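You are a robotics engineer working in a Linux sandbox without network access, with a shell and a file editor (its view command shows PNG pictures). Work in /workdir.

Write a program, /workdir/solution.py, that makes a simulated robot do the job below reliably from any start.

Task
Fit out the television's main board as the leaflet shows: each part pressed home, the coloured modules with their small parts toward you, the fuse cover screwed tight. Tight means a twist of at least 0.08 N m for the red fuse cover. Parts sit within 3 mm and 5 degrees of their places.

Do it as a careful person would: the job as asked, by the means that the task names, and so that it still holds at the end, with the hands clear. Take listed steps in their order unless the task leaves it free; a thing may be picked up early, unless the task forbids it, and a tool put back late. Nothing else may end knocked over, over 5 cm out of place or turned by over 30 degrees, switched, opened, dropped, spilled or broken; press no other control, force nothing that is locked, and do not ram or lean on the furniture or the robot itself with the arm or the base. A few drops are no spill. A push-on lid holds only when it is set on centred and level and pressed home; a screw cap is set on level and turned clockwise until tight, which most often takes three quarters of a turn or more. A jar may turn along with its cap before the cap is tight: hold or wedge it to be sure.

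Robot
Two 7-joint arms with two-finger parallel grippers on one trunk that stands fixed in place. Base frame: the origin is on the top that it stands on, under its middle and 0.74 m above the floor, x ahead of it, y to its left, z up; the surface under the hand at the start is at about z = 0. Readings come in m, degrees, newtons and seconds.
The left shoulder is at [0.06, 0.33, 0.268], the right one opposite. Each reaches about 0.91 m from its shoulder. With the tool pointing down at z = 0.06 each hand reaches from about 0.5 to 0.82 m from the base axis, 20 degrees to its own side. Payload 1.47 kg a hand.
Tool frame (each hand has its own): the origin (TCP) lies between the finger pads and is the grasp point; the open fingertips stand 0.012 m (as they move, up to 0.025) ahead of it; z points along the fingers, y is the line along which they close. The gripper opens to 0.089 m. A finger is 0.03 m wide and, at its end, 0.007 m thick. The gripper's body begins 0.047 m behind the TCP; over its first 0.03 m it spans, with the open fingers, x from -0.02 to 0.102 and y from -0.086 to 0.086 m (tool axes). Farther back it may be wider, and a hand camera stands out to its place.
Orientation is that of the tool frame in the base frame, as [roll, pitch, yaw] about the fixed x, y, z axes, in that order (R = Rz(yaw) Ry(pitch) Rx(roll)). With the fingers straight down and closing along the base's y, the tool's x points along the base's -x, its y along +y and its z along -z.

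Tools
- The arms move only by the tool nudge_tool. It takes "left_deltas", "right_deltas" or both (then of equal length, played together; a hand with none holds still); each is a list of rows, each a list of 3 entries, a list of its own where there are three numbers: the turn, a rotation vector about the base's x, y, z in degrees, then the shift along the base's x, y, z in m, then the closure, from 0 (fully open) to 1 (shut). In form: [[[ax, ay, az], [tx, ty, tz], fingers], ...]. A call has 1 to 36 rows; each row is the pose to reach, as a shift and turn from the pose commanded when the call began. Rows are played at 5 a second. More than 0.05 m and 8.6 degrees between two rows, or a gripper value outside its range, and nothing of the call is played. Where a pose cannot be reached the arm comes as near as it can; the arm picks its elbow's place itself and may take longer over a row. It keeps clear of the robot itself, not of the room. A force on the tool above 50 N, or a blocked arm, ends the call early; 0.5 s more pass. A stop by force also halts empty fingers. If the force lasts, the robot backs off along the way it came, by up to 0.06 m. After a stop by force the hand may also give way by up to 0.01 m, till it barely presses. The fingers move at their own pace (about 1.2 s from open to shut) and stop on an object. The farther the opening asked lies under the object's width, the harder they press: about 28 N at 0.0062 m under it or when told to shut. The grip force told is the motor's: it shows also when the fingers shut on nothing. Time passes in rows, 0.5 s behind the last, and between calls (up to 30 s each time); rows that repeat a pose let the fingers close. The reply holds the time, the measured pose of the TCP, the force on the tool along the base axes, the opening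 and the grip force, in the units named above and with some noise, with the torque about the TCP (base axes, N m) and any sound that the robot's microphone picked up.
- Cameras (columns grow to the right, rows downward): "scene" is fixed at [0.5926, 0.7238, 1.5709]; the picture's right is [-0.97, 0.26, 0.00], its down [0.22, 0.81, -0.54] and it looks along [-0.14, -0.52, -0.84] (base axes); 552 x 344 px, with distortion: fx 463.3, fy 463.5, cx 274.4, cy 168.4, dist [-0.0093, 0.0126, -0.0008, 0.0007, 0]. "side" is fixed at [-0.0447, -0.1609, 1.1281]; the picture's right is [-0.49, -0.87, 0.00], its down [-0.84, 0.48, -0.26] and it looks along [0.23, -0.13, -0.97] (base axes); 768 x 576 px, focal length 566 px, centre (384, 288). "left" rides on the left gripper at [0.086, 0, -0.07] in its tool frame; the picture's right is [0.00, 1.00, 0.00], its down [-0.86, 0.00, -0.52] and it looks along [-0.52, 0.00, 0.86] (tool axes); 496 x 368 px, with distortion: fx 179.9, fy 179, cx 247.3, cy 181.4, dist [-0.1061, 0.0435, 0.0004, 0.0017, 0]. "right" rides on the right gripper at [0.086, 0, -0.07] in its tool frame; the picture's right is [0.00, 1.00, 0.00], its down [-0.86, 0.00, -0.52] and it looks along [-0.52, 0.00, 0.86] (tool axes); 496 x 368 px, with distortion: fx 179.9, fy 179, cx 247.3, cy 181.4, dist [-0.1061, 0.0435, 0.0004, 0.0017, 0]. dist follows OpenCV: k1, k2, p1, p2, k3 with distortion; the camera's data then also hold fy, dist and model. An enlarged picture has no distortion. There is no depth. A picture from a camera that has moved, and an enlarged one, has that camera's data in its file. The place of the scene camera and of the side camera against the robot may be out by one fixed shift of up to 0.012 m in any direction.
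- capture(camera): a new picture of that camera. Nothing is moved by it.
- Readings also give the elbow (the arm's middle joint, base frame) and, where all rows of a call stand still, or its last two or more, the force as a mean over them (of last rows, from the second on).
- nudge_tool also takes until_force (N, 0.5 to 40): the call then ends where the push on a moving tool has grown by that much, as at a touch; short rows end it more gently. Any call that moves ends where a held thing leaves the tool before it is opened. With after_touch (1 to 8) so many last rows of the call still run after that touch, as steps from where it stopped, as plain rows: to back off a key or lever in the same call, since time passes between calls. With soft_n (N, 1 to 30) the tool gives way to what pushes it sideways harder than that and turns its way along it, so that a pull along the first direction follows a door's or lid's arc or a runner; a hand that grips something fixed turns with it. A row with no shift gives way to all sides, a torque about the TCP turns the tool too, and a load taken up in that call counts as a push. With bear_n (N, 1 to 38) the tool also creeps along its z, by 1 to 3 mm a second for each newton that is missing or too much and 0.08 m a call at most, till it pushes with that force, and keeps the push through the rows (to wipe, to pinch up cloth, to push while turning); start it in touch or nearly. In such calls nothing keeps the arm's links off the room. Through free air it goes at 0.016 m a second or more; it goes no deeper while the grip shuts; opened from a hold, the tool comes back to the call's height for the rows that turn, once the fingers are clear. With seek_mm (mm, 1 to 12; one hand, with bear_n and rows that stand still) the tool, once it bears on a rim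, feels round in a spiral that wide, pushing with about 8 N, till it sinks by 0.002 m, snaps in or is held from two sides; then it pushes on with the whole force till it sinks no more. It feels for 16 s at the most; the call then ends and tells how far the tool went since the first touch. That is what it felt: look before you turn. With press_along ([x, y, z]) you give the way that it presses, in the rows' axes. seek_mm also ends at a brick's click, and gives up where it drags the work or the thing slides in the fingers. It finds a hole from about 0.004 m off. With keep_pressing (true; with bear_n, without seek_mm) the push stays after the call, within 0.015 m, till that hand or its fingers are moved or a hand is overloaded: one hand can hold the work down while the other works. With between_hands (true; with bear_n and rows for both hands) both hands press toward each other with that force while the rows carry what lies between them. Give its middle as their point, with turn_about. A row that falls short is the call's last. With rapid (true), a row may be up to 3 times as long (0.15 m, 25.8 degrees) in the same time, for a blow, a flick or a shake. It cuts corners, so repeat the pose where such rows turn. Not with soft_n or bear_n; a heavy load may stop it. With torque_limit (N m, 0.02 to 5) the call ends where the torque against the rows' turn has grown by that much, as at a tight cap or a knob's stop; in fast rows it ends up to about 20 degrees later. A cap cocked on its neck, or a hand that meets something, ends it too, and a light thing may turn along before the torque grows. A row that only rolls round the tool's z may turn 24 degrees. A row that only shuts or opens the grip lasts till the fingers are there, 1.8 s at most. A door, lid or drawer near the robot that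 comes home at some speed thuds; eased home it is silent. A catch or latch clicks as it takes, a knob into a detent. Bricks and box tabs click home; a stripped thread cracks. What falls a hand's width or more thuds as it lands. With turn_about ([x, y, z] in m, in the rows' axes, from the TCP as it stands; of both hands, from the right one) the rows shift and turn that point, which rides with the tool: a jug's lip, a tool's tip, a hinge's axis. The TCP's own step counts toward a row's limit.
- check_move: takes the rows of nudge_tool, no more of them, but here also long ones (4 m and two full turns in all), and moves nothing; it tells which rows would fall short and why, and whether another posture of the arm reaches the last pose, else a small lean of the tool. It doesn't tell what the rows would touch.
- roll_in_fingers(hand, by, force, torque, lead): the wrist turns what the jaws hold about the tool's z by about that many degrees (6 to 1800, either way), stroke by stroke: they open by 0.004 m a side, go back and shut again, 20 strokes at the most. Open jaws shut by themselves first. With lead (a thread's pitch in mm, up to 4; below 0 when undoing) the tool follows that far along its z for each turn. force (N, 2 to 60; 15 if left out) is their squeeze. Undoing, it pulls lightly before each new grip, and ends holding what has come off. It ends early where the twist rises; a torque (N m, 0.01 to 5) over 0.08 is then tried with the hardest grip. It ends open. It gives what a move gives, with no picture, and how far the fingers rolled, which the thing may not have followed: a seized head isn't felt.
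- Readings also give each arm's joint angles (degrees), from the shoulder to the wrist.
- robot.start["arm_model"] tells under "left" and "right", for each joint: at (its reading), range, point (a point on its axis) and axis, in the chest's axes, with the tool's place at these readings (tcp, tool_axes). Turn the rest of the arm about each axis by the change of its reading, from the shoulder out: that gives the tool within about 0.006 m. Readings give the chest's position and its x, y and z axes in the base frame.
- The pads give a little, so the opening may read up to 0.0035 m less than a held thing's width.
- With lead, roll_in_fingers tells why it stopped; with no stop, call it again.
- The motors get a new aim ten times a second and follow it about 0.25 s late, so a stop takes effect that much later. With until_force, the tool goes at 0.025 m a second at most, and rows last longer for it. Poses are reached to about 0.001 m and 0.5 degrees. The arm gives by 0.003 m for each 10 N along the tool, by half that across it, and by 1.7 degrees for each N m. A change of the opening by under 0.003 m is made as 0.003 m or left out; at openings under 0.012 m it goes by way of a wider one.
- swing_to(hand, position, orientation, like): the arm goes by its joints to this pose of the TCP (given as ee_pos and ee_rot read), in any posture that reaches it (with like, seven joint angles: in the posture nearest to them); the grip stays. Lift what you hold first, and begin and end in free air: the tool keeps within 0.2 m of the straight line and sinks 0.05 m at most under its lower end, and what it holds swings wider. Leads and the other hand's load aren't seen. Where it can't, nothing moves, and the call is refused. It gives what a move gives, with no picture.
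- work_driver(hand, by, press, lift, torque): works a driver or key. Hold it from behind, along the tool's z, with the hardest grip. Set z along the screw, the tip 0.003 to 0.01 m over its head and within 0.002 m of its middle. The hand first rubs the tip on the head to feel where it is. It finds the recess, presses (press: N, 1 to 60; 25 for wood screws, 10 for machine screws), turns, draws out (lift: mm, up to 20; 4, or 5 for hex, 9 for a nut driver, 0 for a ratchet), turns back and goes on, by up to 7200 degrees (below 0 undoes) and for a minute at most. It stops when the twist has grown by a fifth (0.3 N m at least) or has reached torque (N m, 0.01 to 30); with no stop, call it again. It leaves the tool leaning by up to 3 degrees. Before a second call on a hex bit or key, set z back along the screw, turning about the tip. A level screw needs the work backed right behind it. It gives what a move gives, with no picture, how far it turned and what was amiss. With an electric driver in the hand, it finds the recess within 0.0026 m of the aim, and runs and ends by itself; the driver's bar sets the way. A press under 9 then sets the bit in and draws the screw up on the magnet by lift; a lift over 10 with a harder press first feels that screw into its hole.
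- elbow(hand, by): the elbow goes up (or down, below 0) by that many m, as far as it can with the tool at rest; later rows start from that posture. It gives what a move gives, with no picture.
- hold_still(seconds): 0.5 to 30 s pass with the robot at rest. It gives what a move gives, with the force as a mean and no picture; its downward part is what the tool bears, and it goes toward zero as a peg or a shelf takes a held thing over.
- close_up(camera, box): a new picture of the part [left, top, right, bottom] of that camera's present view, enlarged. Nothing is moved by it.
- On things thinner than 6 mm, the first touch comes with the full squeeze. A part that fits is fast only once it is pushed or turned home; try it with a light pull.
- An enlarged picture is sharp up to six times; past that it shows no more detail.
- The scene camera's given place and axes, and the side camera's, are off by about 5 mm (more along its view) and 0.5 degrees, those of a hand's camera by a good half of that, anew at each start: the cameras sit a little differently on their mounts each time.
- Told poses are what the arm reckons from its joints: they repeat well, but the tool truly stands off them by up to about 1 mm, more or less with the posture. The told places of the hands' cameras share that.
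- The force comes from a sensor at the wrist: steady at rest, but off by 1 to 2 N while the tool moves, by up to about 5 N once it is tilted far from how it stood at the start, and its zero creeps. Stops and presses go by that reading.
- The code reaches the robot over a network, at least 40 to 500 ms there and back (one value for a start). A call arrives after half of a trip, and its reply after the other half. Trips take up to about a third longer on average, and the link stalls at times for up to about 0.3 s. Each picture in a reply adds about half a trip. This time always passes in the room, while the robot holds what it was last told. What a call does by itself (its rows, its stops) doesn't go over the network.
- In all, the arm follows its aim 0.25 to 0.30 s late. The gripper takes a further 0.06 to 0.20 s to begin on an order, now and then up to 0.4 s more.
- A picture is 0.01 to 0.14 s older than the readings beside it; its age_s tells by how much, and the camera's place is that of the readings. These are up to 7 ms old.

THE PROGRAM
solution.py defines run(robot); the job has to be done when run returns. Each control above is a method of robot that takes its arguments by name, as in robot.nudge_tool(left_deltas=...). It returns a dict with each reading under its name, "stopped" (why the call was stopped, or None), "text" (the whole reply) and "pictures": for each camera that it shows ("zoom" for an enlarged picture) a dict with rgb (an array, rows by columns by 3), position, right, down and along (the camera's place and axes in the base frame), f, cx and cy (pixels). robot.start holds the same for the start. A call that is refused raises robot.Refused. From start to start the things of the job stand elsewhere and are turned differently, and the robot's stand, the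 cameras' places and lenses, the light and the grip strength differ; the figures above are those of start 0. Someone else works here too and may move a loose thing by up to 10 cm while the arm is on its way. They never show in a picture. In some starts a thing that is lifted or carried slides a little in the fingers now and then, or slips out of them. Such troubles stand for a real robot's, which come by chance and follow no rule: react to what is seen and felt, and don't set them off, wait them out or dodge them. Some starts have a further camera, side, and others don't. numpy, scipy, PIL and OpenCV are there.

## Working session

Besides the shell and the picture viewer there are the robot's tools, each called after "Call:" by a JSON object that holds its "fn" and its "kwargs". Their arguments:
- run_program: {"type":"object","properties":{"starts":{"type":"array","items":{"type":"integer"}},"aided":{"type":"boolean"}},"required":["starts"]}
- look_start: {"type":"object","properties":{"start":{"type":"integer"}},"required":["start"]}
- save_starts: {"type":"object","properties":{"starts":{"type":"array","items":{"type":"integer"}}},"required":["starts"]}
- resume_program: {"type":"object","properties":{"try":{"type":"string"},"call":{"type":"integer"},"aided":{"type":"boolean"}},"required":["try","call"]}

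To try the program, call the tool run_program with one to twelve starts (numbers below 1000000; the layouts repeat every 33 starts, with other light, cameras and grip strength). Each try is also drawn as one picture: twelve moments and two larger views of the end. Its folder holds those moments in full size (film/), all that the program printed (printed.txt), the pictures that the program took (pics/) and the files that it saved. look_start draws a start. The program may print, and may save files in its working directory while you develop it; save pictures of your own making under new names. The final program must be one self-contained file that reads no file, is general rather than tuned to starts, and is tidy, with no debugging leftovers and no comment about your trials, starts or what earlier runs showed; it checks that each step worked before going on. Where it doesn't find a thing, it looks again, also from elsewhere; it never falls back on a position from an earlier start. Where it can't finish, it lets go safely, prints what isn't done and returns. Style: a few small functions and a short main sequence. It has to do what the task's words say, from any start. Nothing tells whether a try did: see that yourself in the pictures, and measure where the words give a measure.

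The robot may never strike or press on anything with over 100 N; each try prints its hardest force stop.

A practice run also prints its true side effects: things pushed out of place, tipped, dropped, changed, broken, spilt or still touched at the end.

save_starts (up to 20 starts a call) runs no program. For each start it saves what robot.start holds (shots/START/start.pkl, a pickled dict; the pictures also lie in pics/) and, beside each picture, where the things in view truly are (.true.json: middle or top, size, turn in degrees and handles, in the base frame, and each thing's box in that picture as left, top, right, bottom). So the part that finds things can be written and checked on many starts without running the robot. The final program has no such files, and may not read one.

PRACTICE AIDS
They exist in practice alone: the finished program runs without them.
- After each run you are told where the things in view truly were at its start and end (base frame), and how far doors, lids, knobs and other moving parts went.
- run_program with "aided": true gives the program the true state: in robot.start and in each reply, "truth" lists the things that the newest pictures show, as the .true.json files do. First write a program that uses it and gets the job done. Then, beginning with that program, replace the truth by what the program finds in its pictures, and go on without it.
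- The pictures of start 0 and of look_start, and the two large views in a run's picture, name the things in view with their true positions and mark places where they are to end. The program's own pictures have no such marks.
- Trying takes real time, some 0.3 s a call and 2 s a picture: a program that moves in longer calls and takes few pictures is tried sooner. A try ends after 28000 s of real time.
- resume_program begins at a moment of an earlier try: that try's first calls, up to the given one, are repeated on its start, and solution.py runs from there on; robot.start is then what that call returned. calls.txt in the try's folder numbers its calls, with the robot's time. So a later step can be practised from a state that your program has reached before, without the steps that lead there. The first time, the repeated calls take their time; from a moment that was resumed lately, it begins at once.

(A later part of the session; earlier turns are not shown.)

```bash
cd /workdir && cat src/60_plan.py src/70_handle.py
```

```text
# ---------------------------------------------------------------- planning how to move a part

PAD = 30 * MM
STEEPEST = 76           # degrees that the tool may lean as it takes or leaves a part on the bench
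ASIDE = 3               # in place of a number of stopovers: the part is only to be got out into the open
PATIENCE = 2500         # how many stances are weighed for one kind of move
COLUMN = np.array([0, 6, 12, 20, 30, 42, 56, 75]) * MM
BARE_BENCH = Obstacles([([block(WOOD, 4000, 4000, (-40, 0))], np.eye(4))], [])


def lean_of(T):
    return angle(T[..., :3, 2], -Z)


def contact_patch(corners):
    """A part's width along y, and a grid over what flat fingers touch on both of those sides."""
    sides = [corners[sign * corners[:, 1] > (sign * corners[:, 1]).max() - 0.6 * MM] for sign in (1, -1)]
    low, high = np.max([side.min(0) for side in sides], 0), np.min([side.max(0) for side in sides], 0)
    xs, zs = (np.linspace(low[k], high[k], 2 + int((high[k] - low[k]) / (2 * MM))) for k in (0, 2))
    return round(np.ptp(corners[:, 1]), 4), lattice(xs, [(low[1] + high[1]) / 2], zs)


def grips(kind):
    """Firm ways to take a part: the tool's pose in its frame, the width held, a cost and a number for the direction."""
    frames = [*(kind.spins[:6] if kind.round else (np.eye(4), turn(Z, 90))), turn(X, 90)]
    holds = [(frame, kind) for frame in frames] + [(np.eye(4), handle) for handle in kind.handles]
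    for direction, ((frame, body), lean, flip) in enumerate(itertools.product(holds, range(0, 360, 15), (0, 180))):
        width, patch = contact_patch(body.corners @ frame[:3, :3])
        axes, way = (turn(Y, lean) @ turn(Z, flip))[:3, :3], frame[:3, :3]
        if body is not kind and axes[2, 2] < -0.3:
            continue
        points, middle = patch @ axes, kind.middle @ way @ axes
        places = [(points[:, 0].mean() + aside, points[:, 2].min() + depth)
                  for aside, depth, _ in lattice((0, 6, -6), (9, 12, 15, 19, 24)) * MM]
        if kind.thin and way[0, 0] > 0.99:
            places += corner_places(body.half[0], patch, axes)
        for x, tip in places:
            held = points[(np.abs(points[:, 0] - x) < PAD / 2) & (points[:, 2] < tip)]
            firm = np.sqrt(held.var(0).sum()) if len(held) else 0
            if firm > (1.5 if kind.thin else 2) * MM and tip < points[:, 2].max() + 9 * MM:
                cost = 3 * MM / firm + 12 * np.linalg.norm(held.mean(0) - middle)
                cost += 20 * abs(x - points[:, 0].mean())
                yield frame @ pose(axes @ [x, points[0, 1], tip - tip_ahead(width)], axes), width, cost, direction


def corner_places(depth, patch, axes):
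    """Where the fingers' ends are, along the tool's x and z, when a corner of them all but meets the bench.

    That is how a thin part that lies flat is taken.
    """
    down = X * np.sign(axes[0, 2])
    corners = lattice([down[0] * (depth - 1.1 * MM)], [0], np.unique(patch[:, 2])) @ axes
    return [(x - np.sign(down @ axes[:, 0]) * (PAD + MM) / 2, tip) for x, _, tip in corners]


def pinches(kind, T):
    """Makeshift ways to take a part where it lies, from any heading, given as for grips."""
    for direction, (yaw, lean, _) in enumerate(lattice(range(0, 360, 10), range(-60, 61, 15))):
        axes = T[:3, :3].T @ (turn(Z, yaw) @ DOWN @ turn(Y, lean))[:3, :3]
        width, middle = np.ceil(np.ptp(kind.corners @ axes[:, 1]) / (2 * MM)) * 2 * MM, kind.middle @ axes
        for aside, beyond, _ in lattice((0, 6, -6, 12, -12), (8, 4, 2) if kind.thin else (8, 3, -2)) * MM:
            cost = 10 * (width - 2 * kind.half.min()) + 30 * abs(aside) + 40 * (8 * MM - beyond)
            if width < WIDEST - 14 * MM:
                yield pose(axes @ (middle + [aside, 0, beyond - tip_ahead(width)]), axes), width, cost, direction


def leeway_for(kind, stopovers):
    """The least clearance for the fingers."""
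    return (0.7 if stopovers == ASIDE or kind.thin else 2) * MM


def squeeze(obstacles, poses, widths, least):
    """How tight it is to come down to each tool pose and shut there (inf if too tight), and the opening to use."""
    costs, openings = np.full(len(poses), np.inf), np.zeros(len(poses))
    for width in np.unique(widths):
        some = np.flatnonzero((widths == width) & (lean_of(poses) < STEEPEST) & (np.abs(poses[:, 2, 1]) < 0.6))
        gaps = obstacles.hand_gaps(poses[some], hand_balls(width))
        for play, extra in ((1.5 * MM + least, 0.4), (7 * MM, 0)):
            for height in COLUMN:
                some, gaps = some[gaps > least], gaps[gaps > least]
                above = backed_off(poses[some], height)
                gaps = np.minimum(gaps, obstacles.hand_gaps(above, hand_balls(width + 2 * play)))
            cost = np.where(gaps > least, extra + 80 * np.maximum(0, 5 * MM - gaps), np.inf)
            better = cost < costs[some]
            costs[some[better]], openings[some[better]] = cost[better], width + 2 * play
    return costs, openings


@dataclass
class Grasp:
    tool: np.ndarray    # the tool's pose in the part's frame
    width: float


@dataclass
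class Stance:
    cost: float
    joints: np.ndarray  # the posture at cruising height
    opening: float
    pose: np.ndarray    # of the part


@dataclass
class Move:
    arm: Arm
    grasp: Grasp
    take: Stance
    put: Stance
    stopovers: int      # how often the part has still to be taken anew


def stopover_rests(kind):
    """How a part is left on the bench at its last stopover and at an earlier one; thin parts topple from their feet."""
    if not kind.thin:
        return UPRIGHT, LYING[:2] + UPRIGHT
    return LYING[:2], LYING[:2] if kind.round else UPSIDE_DOWN


@cache
def grip_table(kind):
    """The grips' columns, and how tight each is on a bare bench at either stopover."""
    tools, widths, costs, directions = map(np.array, zip(*grips(kind)))

    def tightness(poses):
        level = np.where(np.abs(poses[:, 2, 1]) < 0.3, 0, np.inf)
        return squeeze(BARE_BENCH, poses, widths, leeway_for(kind, 1))[0] + (lean_of(poses) / 110) ** 2 + level

    tight = [np.min([tightness(T @ tools) for T in resting(kind, [0 * Z], rests, 360)], 0)
             for rests in stopover_rests(kind)]
    return tools, widths, costs, directions, tight


def open_spots(cell, part, seat, whim):
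    """A few places on the bench with room all round, near the part's way to its seat and far from any nook."""
    places = apply(cell.board, lattice(np.arange(-330, 380, 20), np.arange(-520, 480, 20)) * MM) * [1, 1, 0]
    things = Obstacles([(STAND, np.eye(4)), (SURROUNDS + TRAYS + FRAME, cell.board), (LEAFLET, cell.leaflet),
                        *cell.hulls(but=part)], MAST)
    room = things.gaps(places[:, None] + 5 * MM * Z, np.array([part.kind.radius + 15 * MM]))
    nooks = np.vstack([apply(cell.leaflet, LEAFLET_ENDS), apply(cell.board, CLUTTER)])
    costs = (12 * (FAR - room) + 10 * (room < 0) + 15 * np.maximum(0, 0.17 - places[:, 0])
             + 2.5 * np.maximum(0, 0.24 - cdist(places, nooks).min(1)) + 0.3 * whim * RNG.random(len(room))
             + 0.6 * cdist(places, [part.middle, seat[:3, 3]]).sum(1))
    for _ in range(14):
        spot = places[costs.argmin()]
        costs[np.linalg.norm(places - spot, axis=1) < 70 * MM] = np.inf
        yield spot


class Planner:
    """Finds how to bring a part to its seat, by way of other rests on the bench where one grasp won't do.

    With some whim it strays from the best choices, so that a second attempt differs from the first.
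    """

    def __init__(self, cell, part, seat, whim):
        kind = self.kind = part.kind
        self.cell, self.start, self.whim = cell, part.pose, whim
        self.obstacles = {arm: cell.obstacles(arm, cell.hulls(but=part)) for arm in cell.arms}
        self.things = Obstacles(cell.fixtures() + cell.hulls(but=part), MAST)
        tools, widths, costs, directions, tight = grip_table(kind)
        upright, seated = lean_of(tools) < kind.lean, costs + np.inf
        seated[upright] = (lean_of(tools[upright]) / 22) ** 2 + np.min(
            [squeeze(self.things, T @ tools[upright], widths[upright], 2 * MM)[0] for T in seat @ kind.spins], 0)
        costs = costs + whim * RNG.random(len(costs))
        self.grips = [(tools, widths, costs + extra, directions) for extra in (seated, *tight)]
        spots = list(open_spots(cell, part, seat, whim))
        self.goals = [seat @ kind.spins, *(resting(kind, spots, rests, 30)
                                           for rests in (*stopover_rests(kind), [pose(axes=part.pose[:3, :3])]))]
        self.onwards, self.patience = {}, 0

    def onward(self, stop, stopovers):
        """The next move from one of the goals that leave so many stopovers, or None."""
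        if (stop, stopovers) not in self.onwards:
            self.onwards[stop, stopovers] = self.move(self.goals[stopovers][stop], stopovers - 1, enough=1)
        return self.onwards[stop, stopovers]

    def stance(self, arm, T, grasp, tight, opening, near):
        """How the arm comes down to the part's pose T from the posture near; None if it can't."""
        self.patience -= 1
        hand = hand_balls(opening)
        top = self.cell.aloft(T @ grasp.tool, hand_balls(opening, apply(inverse(grasp.tool), self.kind.corners[::3])))
        gap = self.obstacles[arm].hand_gaps([top], hand)[0]
        if gap > 4 * MM and not arm.shuns(top) and not arm.shuns(T @ grasp.tool):
            reach = reachable(arm.side, [top, T @ grasp.tool], hand, self.obstacles[arm], near)
            return reach and Stance(tight + reach[0] + 150 * max(0, SAFE - gap), reach[1], opening, T)

    def delivery(self, arm, grasp, near, stopovers):
        """The best stance to end a carry with, or None."""
        if self.patience < 0:
            return None
        goals = self.goals[stopovers]
        tools = goals @ grasp.tool
        level = np.flatnonzero(np.abs(tools[:, 2, 1]) < 0.3)
        widths = np.full(len(level), grasp.width)
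        tight, openings = squeeze(self.things, tools[level], widths, leeway_for(self.kind, stopovers))
        tight += 0.6 * level / len(goals) * (stopovers > 0)
        stances = []
        for k in np.argsort(tight)[:min(60, np.isfinite(tight).sum())]:
            stance = self.stance(arm, goals[level[k]], grasp, tight[k], openings[k], near)
            if stance and (stopovers != 2 or self.onward(level[k], 2)):
                stances.append((stance, level[k]))
            if len(stances) >= (12, 10, 2, 6)[stopovers]:
                break
        stances.sort(key=lambda option: option[0].cost)
        return next((stance for stance, stop in stances if stopovers != 1 or self.onward(stop, 1)), None)

    def move(self, start, stopovers, enough):
        """The best move from the pose start after which the part has to be taken anew so many times, or None."""
        if self.patience < 0:
            return None
        table = self.grips[stopovers] if stopovers < ASIDE else [np.array(c) for c in zip(*pinches(self.kind, start))]
        tools, widths, costs, directions = (column[np.isfinite(table[2])] for column in table)
        poses = start @ tools
        tight, openings = squeeze(self.things, poses, widths, leeway_for(self.kind, stopovers))
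        costs = costs + tight + (lean_of(poses) / 70) ** 2 + 2 * poses[:, 2, 1] ** 2
        order = np.argsort(costs + self.whim * RNG.random(len(costs)))[:np.isfinite(tight).sum()]
        order = order[np.sort(np.unique(directions[order], return_index=True)[1])]
        takes = []
        for k, arm in itertools.product(order, self.cell.arms):
            grasp = Grasp(tools[k], widths[k])
            if len(takes) < 8 and (stance := self.stance(arm, start, grasp, costs[k], openings[k], arm.joints)):
                takes.append((stance, arm, grasp))
        takes.sort(key=lambda option: option[0].cost)
        moves = (Move(arm, grasp, stance, put, stopovers) for stance, arm, grasp in takes
                 if (put := self.delivery(arm, grasp, stance.joints, stopovers)))
        return min(itertools.islice(moves, enough), key=lambda move: move.take.cost + move.put.cost, default=None)

    def first_move(self, options=(0, 1, 2, ASIDE)):
        for stopovers in options:
            self.patience = PATIENCE
            if move := self.move(self.start, stopovers, enough=(4, 2, 1, 2)[stopovers]):
                return move
        return None

    def move_on(self, arm, options=(0, 1, 2, ASIDE)):
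        """Where the arm should bring the part that it holds already."""
        for stopovers in options:
            self.patience = PATIENCE
            if stopovers or lean_of(arm.grasp.tool) < self.kind.lean + 8:
                if put := self.delivery(arm, arm.grasp, arm.joints, stopovers):
                    return Move(arm, arm.grasp, None, put, stopovers)
        return None
# ---------------------------------------------------------------- carrying a part

GIVE = 0.3 * MM         # how far the arm gives for each newton
SLIDES = lattice((0, 4, -4), (0, 5, -5), (0, 7, -7))[1:]        # mm along the tool's x and z, degrees about its y


def sight_of(cell, arm, part):
    return Sight(cell.view(arm, around(part.middle, part.kind.radius + 18 * MM)), cell.bodies(part))


def verify(part, sights):
    """Correct the part's pose by the sights on the way down to it; the last one has to show it still there."""
    kind = part.kind
    near, far = (align(kind.solids, part.pose, sights, spread(shift, [1.5, 1.5, 3]), reaches)
                 for shift, reaches in (([2, 2, 1], (2.5, 1.2, 0.8)), (3, (5, 2.5, 1.2, 0.8))))
    T, support = far if far[1] > near[1] + 0.1 else near
    if support < BARELY_SEEN or not colours_agree(kind, T, sights[-1:]):
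        raise Setback(f"the {kind.name} isn't where it was")
    part.pose = unspun(kind, T, part.pose)


def take(cell, part, move):
    """Go to the part, make sure that it is still there, and grip it."""
    arm, kind, grasp = move.arm, part.kind, move.grasp
    roomy = cell.obstacles(arm, []).hand_gaps([tool_pose(arm.side, move.take.joints)], OPEN_HAND)[0] > SAFE
    cell.approach(arm, move.take.joints, WIDEST if roomy else move.take.opening)
    from_above = sight_of(cell, arm, part)
    fingers = apply(part.pose @ grasp.tool, finger_balls(WIDEST)[:, :3])
    height = apply(part.pose, kind.corners)[:, 2].max() - fingers[:, 2].min() + 15 * MM
    arm.set_opening(move.take.opening)
    arm.feel_way(backed_off(part.pose @ grasp.tool, height))
    verify(part, [from_above, sight_of(cell, arm, part)])
    arm.feel_way(part.pose @ grasp.tool)
    tool = centred(inverse(part.pose) @ arm.tcp, grasp.tool)
    arm.set_opening(0)
    firm = -4.5 * MM < arm.opening - grasp.width < 1.5 * MM
    if not firm and not (move.stopovers == ASIDE and arm.opening > kind.half.min()):
        arm.set_opening(move.take.opening)
        raise Setback(f"the fingers didn't close well on the {kind.name}")
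    arm.part, arm.grasp = part, Grasp(tool, grasp.width if firm else arm.opening)


def centred(tool, planned):
    """The grasp once the fingers have squared the part up between them."""
    step = step_between(planned, tool)
    closing = planned[:3, 1]
    return displaced(planned, np.r_[step[:3] - closing * (step[:3] @ closing), closing * (step[3:] @ closing)])


def lift(cell, arm):
    """Raise the part to cruising height, first drawing it from a wall or from under the board's edge if need be."""
    hand = arm.hand()
    eaves = Obstacles([(FRAME[:1] + WALLS, cell.board), (STAND, np.eye(4)), (LEAFLET, cell.leaflet)], MAST)

    def room(T):
        return eaves.hand_gaps([raised(T, height) for height in COLUMN[1:]], hand).min()

    if room(arm.tcp) < 3 * MM:
        shifts = [pose(20 * MM * turn(Z, heading)[:3, 0] + 1 * MM * Z) for heading in range(0, 360, 30)]
        arm.feel_way(max((shift @ arm.tcp for shift in shifts), key=room), force=12)
    cell.rise(arm, until_force=25)


def check_hold(cell, arm):
    """See how the part sits in the fingers, since it may have slid; tells whether that was plain to see."""
    part, kind, axes = arm.part, arm.part.kind, arm.tcp[:3, :3]
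    part.pose = expected = arm.tcp @ inverse(arm.grasp.tool)
    sights, pivot = [sight_of(cell, arm, part)], arm.tcp[:3, 3] + 15 * MM * axes[:, 2] - expected[:3, 3]

    def rate(start, odds, leeway=([3, 0.4, 3], [0.4, 6, 0.4]), reaches=(3, 1.5, 0.8, 0.5)):
        T, support = align(kind.solids, start, sights, spread(*leeway, axes, pivot), reaches)
        slide = np.linalg.norm(apply(T, kind.corners) - apply(expected, kind.corners), axis=1).mean()
        return support + odds - 0.01 * slide / MM, T

    coloured = climb(kind.skin, expected[None], sights, spread([4, 0, 4], [0, 8, 0], axes), keeps=(1,) * 7)[0]
    slid = [displaced(expected, spread([x, 0, z], [0, tip, 0], axes, pivot).sum(1)) for x, z, tip in SLIDES]
    options = [rate(expected, 0.06, ([0.6, 0.4, 0.6], [0.4, 1.5, 0.4]), (1.5, 0.8, 0.5)), rate(expected, 0),
               rate(coloured, 0), *(rate(T, -0.045) for T in slid)]
    rating, T = max(options, key=lambda option: option[0])
    part.pose = unspun(kind, T, expected)
    arm.grasp = Grasp(inverse(part.pose) @ arm.tcp, arm.grasp.width)
    return rating > BARELY_SEEN + 0.1


def touch_down(arm, floor, pace):
    """Go down till something is felt, to the height floor at most; returns the force as it read before."""
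    rest = arm.force
    arm.slide(raised(arm.tcp, floor - arm.tcp[2, 3]), pace, until_force=2.5)
    arm.shift(0 * Z)
    return rest


def let_go(cell, arm, opening, rest):
    """Take the push off, open the fingers and lift the hand away."""
    arm.shift(Z * max(0, arm.force[2] - rest[2] - 1) * GIVE)
    part, arm.part = arm.part, None
    part.pose = arm.tcp @ inverse(arm.grasp.tool)
    arm.set_opening(opening)
    cell.rise(arm)


def set_down(cell, arm, put):
    """Carry the part to a place on the bench and leave it there."""
    cell.travel(arm, put.joints)
    doubt = 0 if check_hold(cell, arm) else arm.part.kind.radius
    tool = put.pose @ arm.grasp.tool
    arm.feel_way(cell.aloft(tool, arm.hand(), laden=True))
    arm.feel_way(raised(tool, 5 * MM + doubt))
    let_go(cell, arm, put.opening, touch_down(arm, tool[2, 3] - 7 * MM, 1 * MM))
```

```bash
cd /workdir && cat src/75_fasten.py src/80_job.py src/90_main.py src/16_palette.py; cat dev/rec.py dev/hooks.py dev/t72.py
```

```text
# ---------------------------------------------------------------- making a part fast

FITTED = np.array([3 * MM, 3 * MM, 5])      # how far a part may be from its seat: across, in height and in degrees
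# Where to feel for a socket, along the fingers' faces and across them; a part's place is surer across them.
FEELERS = np.array(sorted(lattice(range(-3, 4), range(-2, 3)), key=lambda at: np.hypot(at[0], 2.1 * at[1]))) * 1.1 * MM


def socket_sight(cell, arm, seat):
    sight = Sight(cell.view(arm, around(seat[:3, 3] + 8 * MM * Z, 70 * MM)), cell.bodies(arm.part))
    sight.add([(arm.part.kind.solids, arm.tcp @ inverse(arm.grasp.tool))])
    return sight


def line_up(cell, arm, seat, sights):
    """Bring the part just over its socket; returns the tool's pose once the part is home."""
    kind = arm.part.kind
    height = (kind.mouth - kind.seat) * MM
    arm.feel_way(raised(seat @ arm.grasp.tool, height + 14 * MM))
    check_hold(cell, arm)
    sights, pivot = [*sights, socket_sight(cell, arm, seat)], seat[:3, 3] - cell.board[:3, 3]
    board, support = max((align(BOARD, cell.board, sights, spread(shift, 0.15, pivot=pivot), reaches)
                          for shift, reaches in ((1.2, (2, 1, 0.6)), (2.5, (4, 2, 1, 0.6)))), key=lambda fit: fit[1])
    if support < BARELY_SEEN:
        raise Setback(f"the socket for the {kind.name} isn't to be seen")
    home = pose(apply(board @ inverse(cell.board), seat[:3, 3]), seat[:3, :3]) @ arm.grasp.tool
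    arm.feel_way(raised(home, height + 4 * MM))
    return home


def press(arm, rest, floor, force, rim=np.inf):
    """Push on in small steps, yielding sideways, till a snap, that force or the height floor; then take the push off.

    A part that stands fast above the height rim has missed its socket, and isn't forced.
    """
    start, ordered, touch = arm.tcp[:3, 3], np.zeros(3), arm.tcp[2, 3]
    while not arm.snapped and (push := arm.force[2] - rest[2]) < force and arm.tcp[2, 3] > floor:
        if push < 4:
            touch = arm.tcp[2, 3]
        if push > max(6, 0.37 * force) and arm.tcp[2, 3] > max(rim, touch - 1 * MM):
            break
        step = (0.25 * MM * (arm.force - rest) + 0.6 * (start - arm.tcp[:3, 3])) * [1, 1, 0] - 2 * MM * Z
        arm.shift(step)
        ordered += step
        if arm.stopped:
            return
    arm.shift(arm.tcp[:3, 3] - start - ordered)


def push_in(arm, home, offsets, gently):
    """Press the part down at each offset in turn till it enters its socket; returns the force as it reads at rest."""
    kind = arm.part.kind
    floor, inside = home[2, 3] - 3 * MM, home[2, 3] + kind.entry * MM
    for offset in offsets @ [np.cross(home[:3, 1], Z), home[:3, 1] * [1, 1, 0], Z]:
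        arm.slide(pose(offset + (arm.tcp[2, 3] - home[2, 3]) * Z) @ home)
        rest = touch_down(arm, floor, 2 * MM)
        press(arm, rest, floor, kind.push, inside if gently else np.inf)
        if arm.snapped or arm.tcp[2, 3] < inside:
            break
        arm.shift(4 * MM * Z)
    return rest


def insert(cell, arm, put):
    """Carry the part to its socket and make it fast there, or leave it standing there to be pressed or screwed home."""
    part, kind = arm.part, arm.part.kind
    cell.travel(arm, put.joints)
    sights, arm.snapped = [socket_sight(cell, arm, put.pose)], False
    for attempt, feelers in enumerate((11, 1, 23, 5)):
        home = line_up(cell, arm, put.pose, sights)
        rest = push_in(arm, home, FEELERS[:feelers], gently=attempt % 2 == 0 or not kind.snaps)
        done = arm.tcp[2, 3] < home[2, 3] + kind.entry * MM
        if kind.snaps:
            done = arm.snapped or done and attempt >= (3 if kind in MODULES.values() else 1)
        if done:
            let_go(cell, arm, put.opening, rest)
            part.pose = put.pose
            part.home = arm.snapped if kind.snaps else kind is not COVER and looks_seated(cell, arm, part)
            return
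        cell.rise(arm, until_force=25)
    raise Setback(f"the {kind.name} doesn't go in")


def misfit(kind, T, seat):
    """How far a pose is from the seat: across and in height, and in degrees."""
    T = unspun(kind, T, seat)
    step = min((step_between(way, T) for way in seat @ kind.spins), key=lambda step: step[3:] @ step[3:])
    return np.array([np.linalg.norm(step[:2]), abs(step[2]), np.degrees(np.linalg.norm(step[3:]))])


def looks_seated(cell, arm, part):
    """Whether the hand's camera, from where it is, sees the part in its place rather than perched on a rim."""
    kind, sights = part.kind, [sight_of(cell, arm, part)]
    starts = [part.pose, *(raised(part.pose, 3 * MM) @ turn(axis, 6) for axis in (X, -X, Y, -Y))]
    (T, support), *perched = (align(kind.solids, T, sights, spread([1, 1, 2], 2), (2.5, 1.2, 0.8)) for T in starts)
    return (support > max(BARELY_SEEN, *(other - 0.2 for _, other in perched))
            and colours_agree(kind, T, sights) and (misfit(kind, T, part.pose) < FITTED).all())


def press_with_fingertips(cell, part, seat):
    """Press home a part that stands in its socket; tells whether it went all the way."""
    hand, top, options = hand_balls(0.0), apply(seat, 2 * part.kind.middle) + tip_ahead(0) * Z, []
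    for arm, yaw in itertools.product(cell.arms, range(0, 360, 30)):
        T, obstacles = pose(top) @ turn(Z, yaw) @ DOWN, cell.obstacles(arm, cell.hulls(but=part))
        if obstacles.hand_gaps([T], hand)[0] > 2 * MM:
            if reach := reachable(arm.side, [cell.aloft(T, hand), T], hand, obstacles, arm.joints):
                options.append((*reach, arm, T))
    if not options:
        return False
    _, joints, arm, T = min(options, key=lambda option: option[0])
    cell.approach(arm, joints, 0)
    arm.feel_way(raised(T, part.pose[2, 3] - seat[2, 3] + 6 * MM))
    arm.snapped = False
    press(arm, touch_down(arm, top[2] - 3 * MM, 2 * MM), top[2] - 3 * MM, part.kind.push + 3)
    down = arm.snapped or abs(arm.tcp[2, 3] - top[2]) < 2 * MM
    cell.rise(arm)
    return down


def tighten(cell, part, seat):
    """Screw down the cover that stands on its holder; tells whether it came tight in its place."""
    part.pose = raised(seat, part.pose[2, 3] - seat[2, 3])
    if not (move := Planner(cell, part, seat, 0).first_move([0])):
        raise Setback(f"the {part.kind.name} can't be got at")
    take(cell, part, move)
    arm = move.arm
    arm.part, part.pose = None, seat
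    with suppress(Setback):
        for _ in range(3):
            arm.call("roll_in_fingers", hand=arm.side, by=1500, force=20, torque=0.14, lead=2)
            if arm.stopped:
                break
    tight = "torque asked for" in (arm.stopped or "")
    arm.set_opening(move.take.opening)
    cell.rise(arm)
    return tight and looks_seated(cell, arm, part)
# ---------------------------------------------------------------- the job

def deliver(cell, part, move, seat, whim):
    """Bring the held part where the move ends, or else somewhere safe; the hand is empty afterwards."""
    arm = move.arm
    for attempt in range(1, 6):
        try:
            lift(cell, arm)
            return (set_down if move.stopovers else insert)(cell, arm, move.put)
        except Setback:
            if not arm.part:
                raise
            move = Planner(cell, part, seat, whim + attempt).move_on(arm, (0, 1, 2, ASIDE)[attempt // 2:]) or move
    let_go(cell, arm, arm.opening + 8 * MM, touch_down(arm, 0, 5 * MM))
    raise Setback(f"the {part.kind.name} can't be brought anywhere")


def carry(cell, part, move, seat, whim):
    """Make the move, unless there is no way to the part; if it goes wrong, the part's place is no longer known."""
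    try:
        take(cell, part, move)
        deliver(cell, part, move, seat, whim)
    except NoWay:
        pass
    except Setback:
        cell.forget(part)
        raise


def make_room(cell, part, seat, whim):
    """Put aside a loose neighbour that hems the part in."""
    for other in sorted(cell.loose(), key=lambda other: np.linalg.norm(other.middle - part.middle))[1:4]:
        if np.linalg.norm(other.middle - part.middle) < 0.13:
            other = confirm(cell, other)
            if move := Planner(cell, other, seat, whim).first_move([ASIDE]):
                carry(cell, other, move, seat, whim)
                return confirm(cell, other)
    raise Setback(f"the {part.kind.name} can't be got at")


def fetch(cell, kind, seat, whim):
    """Bring a part of that kind home, in as many moves as it takes."""
    part = min(cell.loose(kind), key=lambda part: np.linalg.norm(part.middle - seat[:3, 3]) + 0.3 * whim * RNG.random())
    play, pressed = [4 * MM, (kind.mouth - kind.seat + 1.5) * MM, 10 if kind.snaps else 4], False
    for _ in range(8):
        part = confirm(cell, part)
        in_socket = (misfit(kind, part.pose, seat) < play).all()
        if in_socket and kind is COVER:
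            part.home = tighten(cell, part, seat)
        elif in_socket and not pressed:
            pressed, part.home = True, press_with_fingertips(cell, part, seat)
        elif move := Planner(cell, part, seat, whim).first_move():
            carry(cell, part, move, seat, whim)
        else:
            make_room(cell, part, seat, whim)
        if part.home:
            part.pose = seat
            return
    raise Setback(f"the {kind.name} won't stay where it is put")


def install(cell, kind, seat):
    """Do one step of the leaflet; after a setback, look round afresh and try again."""
    troubles = []
    while len(troubles) < 24 and sum(isinstance(trouble, NotFound) for trouble in troubles) < 4:
        if len(troubles) % 8 == 0:
            for arm in cell.arms:
                arm.barred.clear()
        try:
            if troubles or not cell.loose(kind):
                survey(cell, kind, seat)
            return fetch(cell, kind, seat, whim=0.3 * min(10, len(troubles)))
        except Setback as setback:
            troubles.append(setback)
    raise troubles[-1]


def get_bearings(cell):
    for _ in range(3):
        try:
            locate_bench(cell)
            leaflet = inverse(cell.board) @ cell.leaflet
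            boards = [calibrate(cell, arm) for arm in cell.arms]
            cell.board = displaced(boards[0], step_between(*boards) / 2)
            cell.leaflet = cell.board @ leaflet
            for arm, board in zip(cell.arms, boards):
                arm.offset += (cell.board - board)[:3, 3]
            return
        except Setback as setback:
            trouble = setback
    raise trouble
def run(robot):
    cell, steps = Cell(robot), list(STEPS)
    try:
        get_bearings(cell)
        while steps:
            kind, at = steps[0]
            install(cell, kind, cell.board @ pose(np.r_[at, kind.seat] * MM))
            steps.pop(0)
    except Setback as setback:
        print(f"Stopped: {setback}. Not fitted: {', '.join(kind.name for kind, _ in steps)}.")
    for arm in cell.arms:
        with suppress(Setback):
            cell.park(arm)
# How each colour looks beside the bench's wood: shades of a mean tone (see View.tones) and its three spreads.
PALETTE = {
    WOOD: [(-0.18, 0.02, 0.02, 0.21, 0.03, 0.03), (0.07, 0.00, 0.01, 0.18, 0.03, 0.03)],
    SLATE: [(-0.44, -0.15, -0.27, 0.23, 0.03, 0.03)],
    CIRCUIT: [(-0.18, 0.14, 0.23, 0.20, 0.03, 0.05), (-0.11, 0.09, 0.11, 0.22, 0.03, 0.05),
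              (0.14, 0.02, -0.04, 0.19, 0.03, 0.05), (0.48, -0.08, -0.18, 0.20, 0.04, 0.04)],
    PAPER: [(-0.46, 0.10, 0.05, 0.21, 0.04, 0.06), (-0.03, -0.02, -0.06, 0.22, 0.03, 0.05),
            (0.33, -0.12, -0.20, 0.29, 0.03, 0.03)],
    BLACK: [(-1.17, 0.00, -0.08, 0.31, 0.06, 0.09), (-0.70, -0.12, -0.24, 0.34, 0.03, 0.04)],
    METAL: [(0.09, -0.12, -0.18, 0.23, 0.03, 0.04), (0.49, -0.15, -0.23, 0.24, 0.03, 0.04)],
    WHITE: [(-0.34, -0.11, -0.17, 0.31, 0.03, 0.04), (-0.15, -0.05, -0.09, 0.20, 0.03, 0.04),
            (0.20, -0.11, -0.17, 0.22, 0.03, 0.04), (0.64, -0.14, -0.22, 0.17, 0.03, 0.03)],
    RED: [(-0.86, 0.78, -0.04, 0.25, 0.15, 0.08), (-0.20, 0.72, -0.19, 0.24, 0.15, 0.04)],
    ORANGE: [(-0.33, 0.42, 0.48, 0.29, 0.03, 0.08), (-0.11, 0.33, 0.24, 0.27, 0.04, 0.08),
             (0.30, 0.08, -0.06, 0.20, 0.08, 0.10)],
    COPPER: [(-0.62, 0.27, 0.47, 0.16, 0.03, 0.08), (-0.04, 0.13, 0.24, 0.25, 0.04, 0.04),
             (0.56, -0.04, 0.09, 0.16, 0.07, 0.06)],
    YELLOW: [(-0.52, 0.10, 0.70, 0.25, 0.05, 0.27), (0.18, 0.02, 0.52, 0.20, 0.03, 0.12)],
    GREEN: [(-0.10, -0.64, 0.14, 0.34, 0.14, 0.09)],
    BLUE: [(-0.33, -0.36, -0.66, 0.23, 0.03, 0.03), (-0.14, -0.29, -0.58, 0.28, 0.03, 0.04)],
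}
import pickle,cv2,numpy as np,glob
def records(run):
    f=open(glob.glob(f'/workdir/runs/{run}')[0]+'/rec.pkl','rb'); out=[]
    while True:
        try: out.append(pickle.load(f))
        except EOFError: return out
def unslim(r):
    return {**r,'pictures':{k:{**p,'rgb':cv2.imdecode(p['rgb'],1)} for k,p in r['pictures'].items()}}
class Stop(BaseException): pass
class Replay:
    class Refused(Exception): pass
    def __init__(s,run,until=10**9): s.R=records(run); s.start=unslim(s.R[0][2]); s.k=0; s.until=until
    def __getattr__(s,name):
        def f(**kw):
            s.k+=1
            if s.k>=len(s.R) or s.k>s.until or s.R[s.k][0]!=name: raise Stop(s.k)
            r=s.R[s.k][2]
            if isinstance(r,str): raise s.Refused(r)
            return unslim(r)
        return f
def replay(run,until=10**9,patch=None):
    """Runs the try's own program on its replies; returns its globals, with the calls of some functions in CALLS."""
    G={'REPLAY':int(run.split('start')[1])+33*4*1000,'__name__':'sol'}
    import sys,types; m=types.ModuleType('sol'); m.__dict__.update(G); sys.modules['sol']=m; G=m.__dict__
    exec(compile(open(f'/workdir/runs/{run}/solution.py').read(),'sol','exec'),G)
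    if patch: patch(G)
    try: G['run'](Replay(run,until))
    except Stop as e: G['STOPPED']=e
    return G
# dev only: logging and recording
import sys,time,os,pickle,traceback,functools,re
np.set_printoptions(precision=1,suppress=True,linewidth=220)
REPLAY=globals().get('REPLAY')
LOG=open('log.txt' if not REPLAY else '/tmp/replay.log','w'); NOW=[0,0]; TRUTH={}; TRACE=[]
START=int(os.getcwd().split('start')[-1]) if not REPLAY else REPLAY-132000
def P(*a): print('%4d %5.0f'%tuple(NOW),*a,file=LOG,flush=True)
def S6(A,B,axes=np.eye(3)): s=step_between(A,B); return np.r_[s[:3]@axes*1e3,np.degrees(s[3:]@axes)]
def PS(T,k): return '%s z%s y%s'%(apply(T,k.middle)*1e3,(T[:3,2]*100).round().astype(int),(T[:3,1]*100).round().astype(int))
class Recorder:
    def __init__(s,robot):
        s.r=robot; s.Refused=robot.Refused; s.start=robot.start; s.f=open('rec.pkl','wb') if not REPLAY else None; s.dump(('start',{},s.slim(robot.start,True)))
    def slim(s,r,all=False):
        r=dict(r); r['pictures']={k:{**p,'rgb':cv2.imencode('.png',p['rgb'])[1]} for k,p in r.get('pictures',{}).items() if all or k=='zoom'} if s.f else {}
        return r
    def dump(s,x):
        if s.f: pickle.dump(x,s.f); s.f.flush()
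    def __getattr__(s,name):
        def f(**kw):
            try: r=getattr(s.r,name)(**kw)
            except s.Refused as e:
                NOW[0]+=1; s.dump((name,kw,str(e))); P('   REFUSED',name,str(e)[:150]); raise
            NOW[0]+=1; NOW[1]=r.get('t',NOW[1]); s.dump((name,kw,s.slim(r)))
            TRUTH['last']=r.get('truth',[])
            h=[l for l in r.get('text','').split('\n') if l.startswith('heard') and l!='heard: snap']
            if h or (r.get('stopped') and 'as much as was asked' not in r['stopped']): P('   .',name,str(r.get('stopped'))[:110],h)
            if name=='roll_in_fingers' or 'seek_mm' in kw: P('   text',re.sub(r'\n(left|right|chest|t:)[^\n]*','','\n'+r['text']).replace('\n',' | ')[:300])
            return r
        return f
def near_truth(part):
    ts=[t for t in TRUTH.get('last',[]) if np.linalg.norm(np.array(t['centre'])-part.middle)<.02]
    return ' '.join('T[%s %s %s %s %s]'%(t['name'][:6],(part.middle-t['centre'])*1e3,t['yaw'],t['tilt'],t['foot_top_z']) for t in ts)
def wrap(name,after=None,before=None,owner=None):
    f=getattr(owner,name) if owner else globals()[name]
    def g(*a,**k):
        pre=before(*a,**k) if before else None; t=time.process_time()
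        r=f(*a,**k)
        if after:
            m=after(r,pre,*a,**k)
            if m is not None: P(name+('(%.0fs)'%(time.process_time()-t))*(time.process_time()-t>1.5),m)
        return r
    setattr(owner,name,g) if owner else globals().__setitem__(name,g)
ALIGNS=[]
wrap('align',lambda r,p,*a,**k:ALIGNS.append(r))
wrap('locate_bench',lambda r,p,c:'%s leaflet %s'%(c.board[:3,3]*1e3,(inverse(c.board)@c.leaflet)[:3,3]*1e3))
wrap('calibrate',lambda r,p,c,a:'%s mount %s board %s'%(a.side,S6(np.eye(4),a.mount),S6(np.eye(4),c.board)))
wrap('survey',lambda r,p,c,*a:'missing %s '%[k.name for k in missing(c)]+'; '.join('%s %s'%(q.kind.name[:6],(q.middle*1e3).round().astype(int)) for q in c.parts if not q.home))
PINS=[]
wrap('pinpoint',lambda r,p,k,g,s,tumbled=False:PINS.append('%s%s:%.2f'%(k.name[:3],'*'*tumbled,r[1])))
wrap('inspect',lambda r,p,c,q,ks:'%s %s -> %s (%s)'%(q.kind.name[:9],(q.middle*1e3).round().astype(int),'NOTHING '+near_truth(q) if not r else '%s %s %s'%('' if r.kind is q.kind else 'IS '+r.kind.name,PS(r.pose,r.kind),near_truth(r)),' '.join(PINS)),lambda *a:PINS.clear())
wrap('forget',None,lambda c,q:q in c.parts and sys._getframe(2).f_code.co_name!='inspect' and P('FORGET',q.kind.name,(q.middle*1e3).round(),sys._getframe(2).f_code.co_name),owner=Cell)
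def _mv(m,p,s,*a,**k): return 'NONE' if not m else '%s stopovers %d cost %.1f lean %.0f/%.0f w %.1f open %.0f/%.0f tool %s to %s'%(m.arm.side,m.stopovers,m.put.cost+(m.take.cost if m.take else 0),lean_of(s.start@m.grasp.tool),lean_of(m.put.pose@m.grasp.tool),m.grasp.width*1e3,m.take.opening*1e3 if m.take else 0,m.put.opening*1e3,m.grasp.tool[:3,3]*1e3,m.put.pose[:3,3]*1e3)
wrap('first_move',_mv,owner=Planner); wrap('move_on',_mv,owner=Planner)
wrap('take',lambda r,p,c,q,m:'  sup %.2f %.2f refined %s opening %.1f'%(ALIGNS[-2][1],ALIGNS[-1][1],S6(p,q.pose),m.arm.opening*1e3),lambda c,q,m:q.pose)
wrap('check_hold',lambda r,p,c,a:'  sup %s change %s z%s %s'%('%.2f %.2f'%(ALIGNS[-29][1],max(f[1] for f in ALIGNS[-29:])),S6(inverse(p),inverse(a.grasp.tool)),(a.part.pose[:3,2]*100).round().astype(int),near_truth(a.part)),lambda c,a:a.grasp.tool)
wrap('line_up',lambda r,p,c,a,seat,s:(TRACE.__setitem__(slice(None),[r]),'  sup %.2f socket %s'%(ALIGNS[-1][1],(apply(ALIGNS[-1][0]@inverse(c.board),seat[:3,3])-seat[:3,3])*1e3))[1])
wrap('touch_down',lambda r,p,a,fl,*x:'  by %s force %s over floor %.1f'%(S6(p,a.tcp)[:3],a.force-r,(a.tcp[2,3]-fl)*1e3),lambda a,*x:a.tcp)
STEPLOG=[]
wrap('shift',lambda r,p,a,by:STEPLOG.append((a.tcp[:3,3],a.force)),owner=Arm)
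wrap('press',lambda r,p,a,rest,fl,*x:'  %s %s xy %s left %s'%('SNAP' if a.snapped else 'nosnap',' '.join('%.1f:%.0f'%((x[2]-fl)*1e3-3,F[2]-rest[2]) for x,F in STEPLOG),(a.tcp[:2,3]-p[:2,3])*1e3,a.force-rest),lambda a,*x:(STEPLOG.clear(),a.tcp)[1])
wrap('tighten',lambda r,p,*a:'RESULT fuse cover %s'%r)
wrap('looks_seated',lambda r,p,c,a,q:'  %s sup %.2f misfit %s %s'%(r,ALIGNS[-5][1],misfit(q.kind,ALIGNS[-5][0],q.pose)*[1e3,1e3,1],near_truth(q)))
wrap('press_with_fingertips',lambda r,p,*a:str(r))
wrap('insert',lambda r,p,c,a,put:(0,'RESULT %s %s'%(p.kind.name,p.home))[1],lambda c,a,put:a.part)
wrap('install',None,lambda c,k,s:P('==== STEP',sum(q.home for q in c.parts),k.name))
_init=Setback.__init__
def _sb(s,m): _init(s,m); P('SETBACK',m)
Setback.__init__=_sb
_run=run
def run(robot):
    t0=time.time()
    try: _run(Recorder(robot))
    except Exception: P(traceback.format_exc())
    finally: P('END wall %.0f cpu %.0f'%(time.time()-t0,time.process_time()))
# t72.py run:call ...: the zoom pictures of those calls -> dev/m.png
from core import *
import glob
ims=[]
for a in sys.argv[1:]:
    run,c=a.split(':'); f=open(glob.glob(f'runs/*_start{run}/rec.pkl')[-1],'rb')
    for n in range(int(c)+1): name,kw,r=pickle.load(f)
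    im=cv2.imdecode(r['pictures']['zoom']['rgb'],1)[...,::-1].copy(); im=cv2.resize(im,(320,int(320*im.shape[0]/im.shape[1]))); cv2.putText(im,a,(4,16),0,.6,(0,255,255),1); ims.append(im)
mont(ims,4)
```

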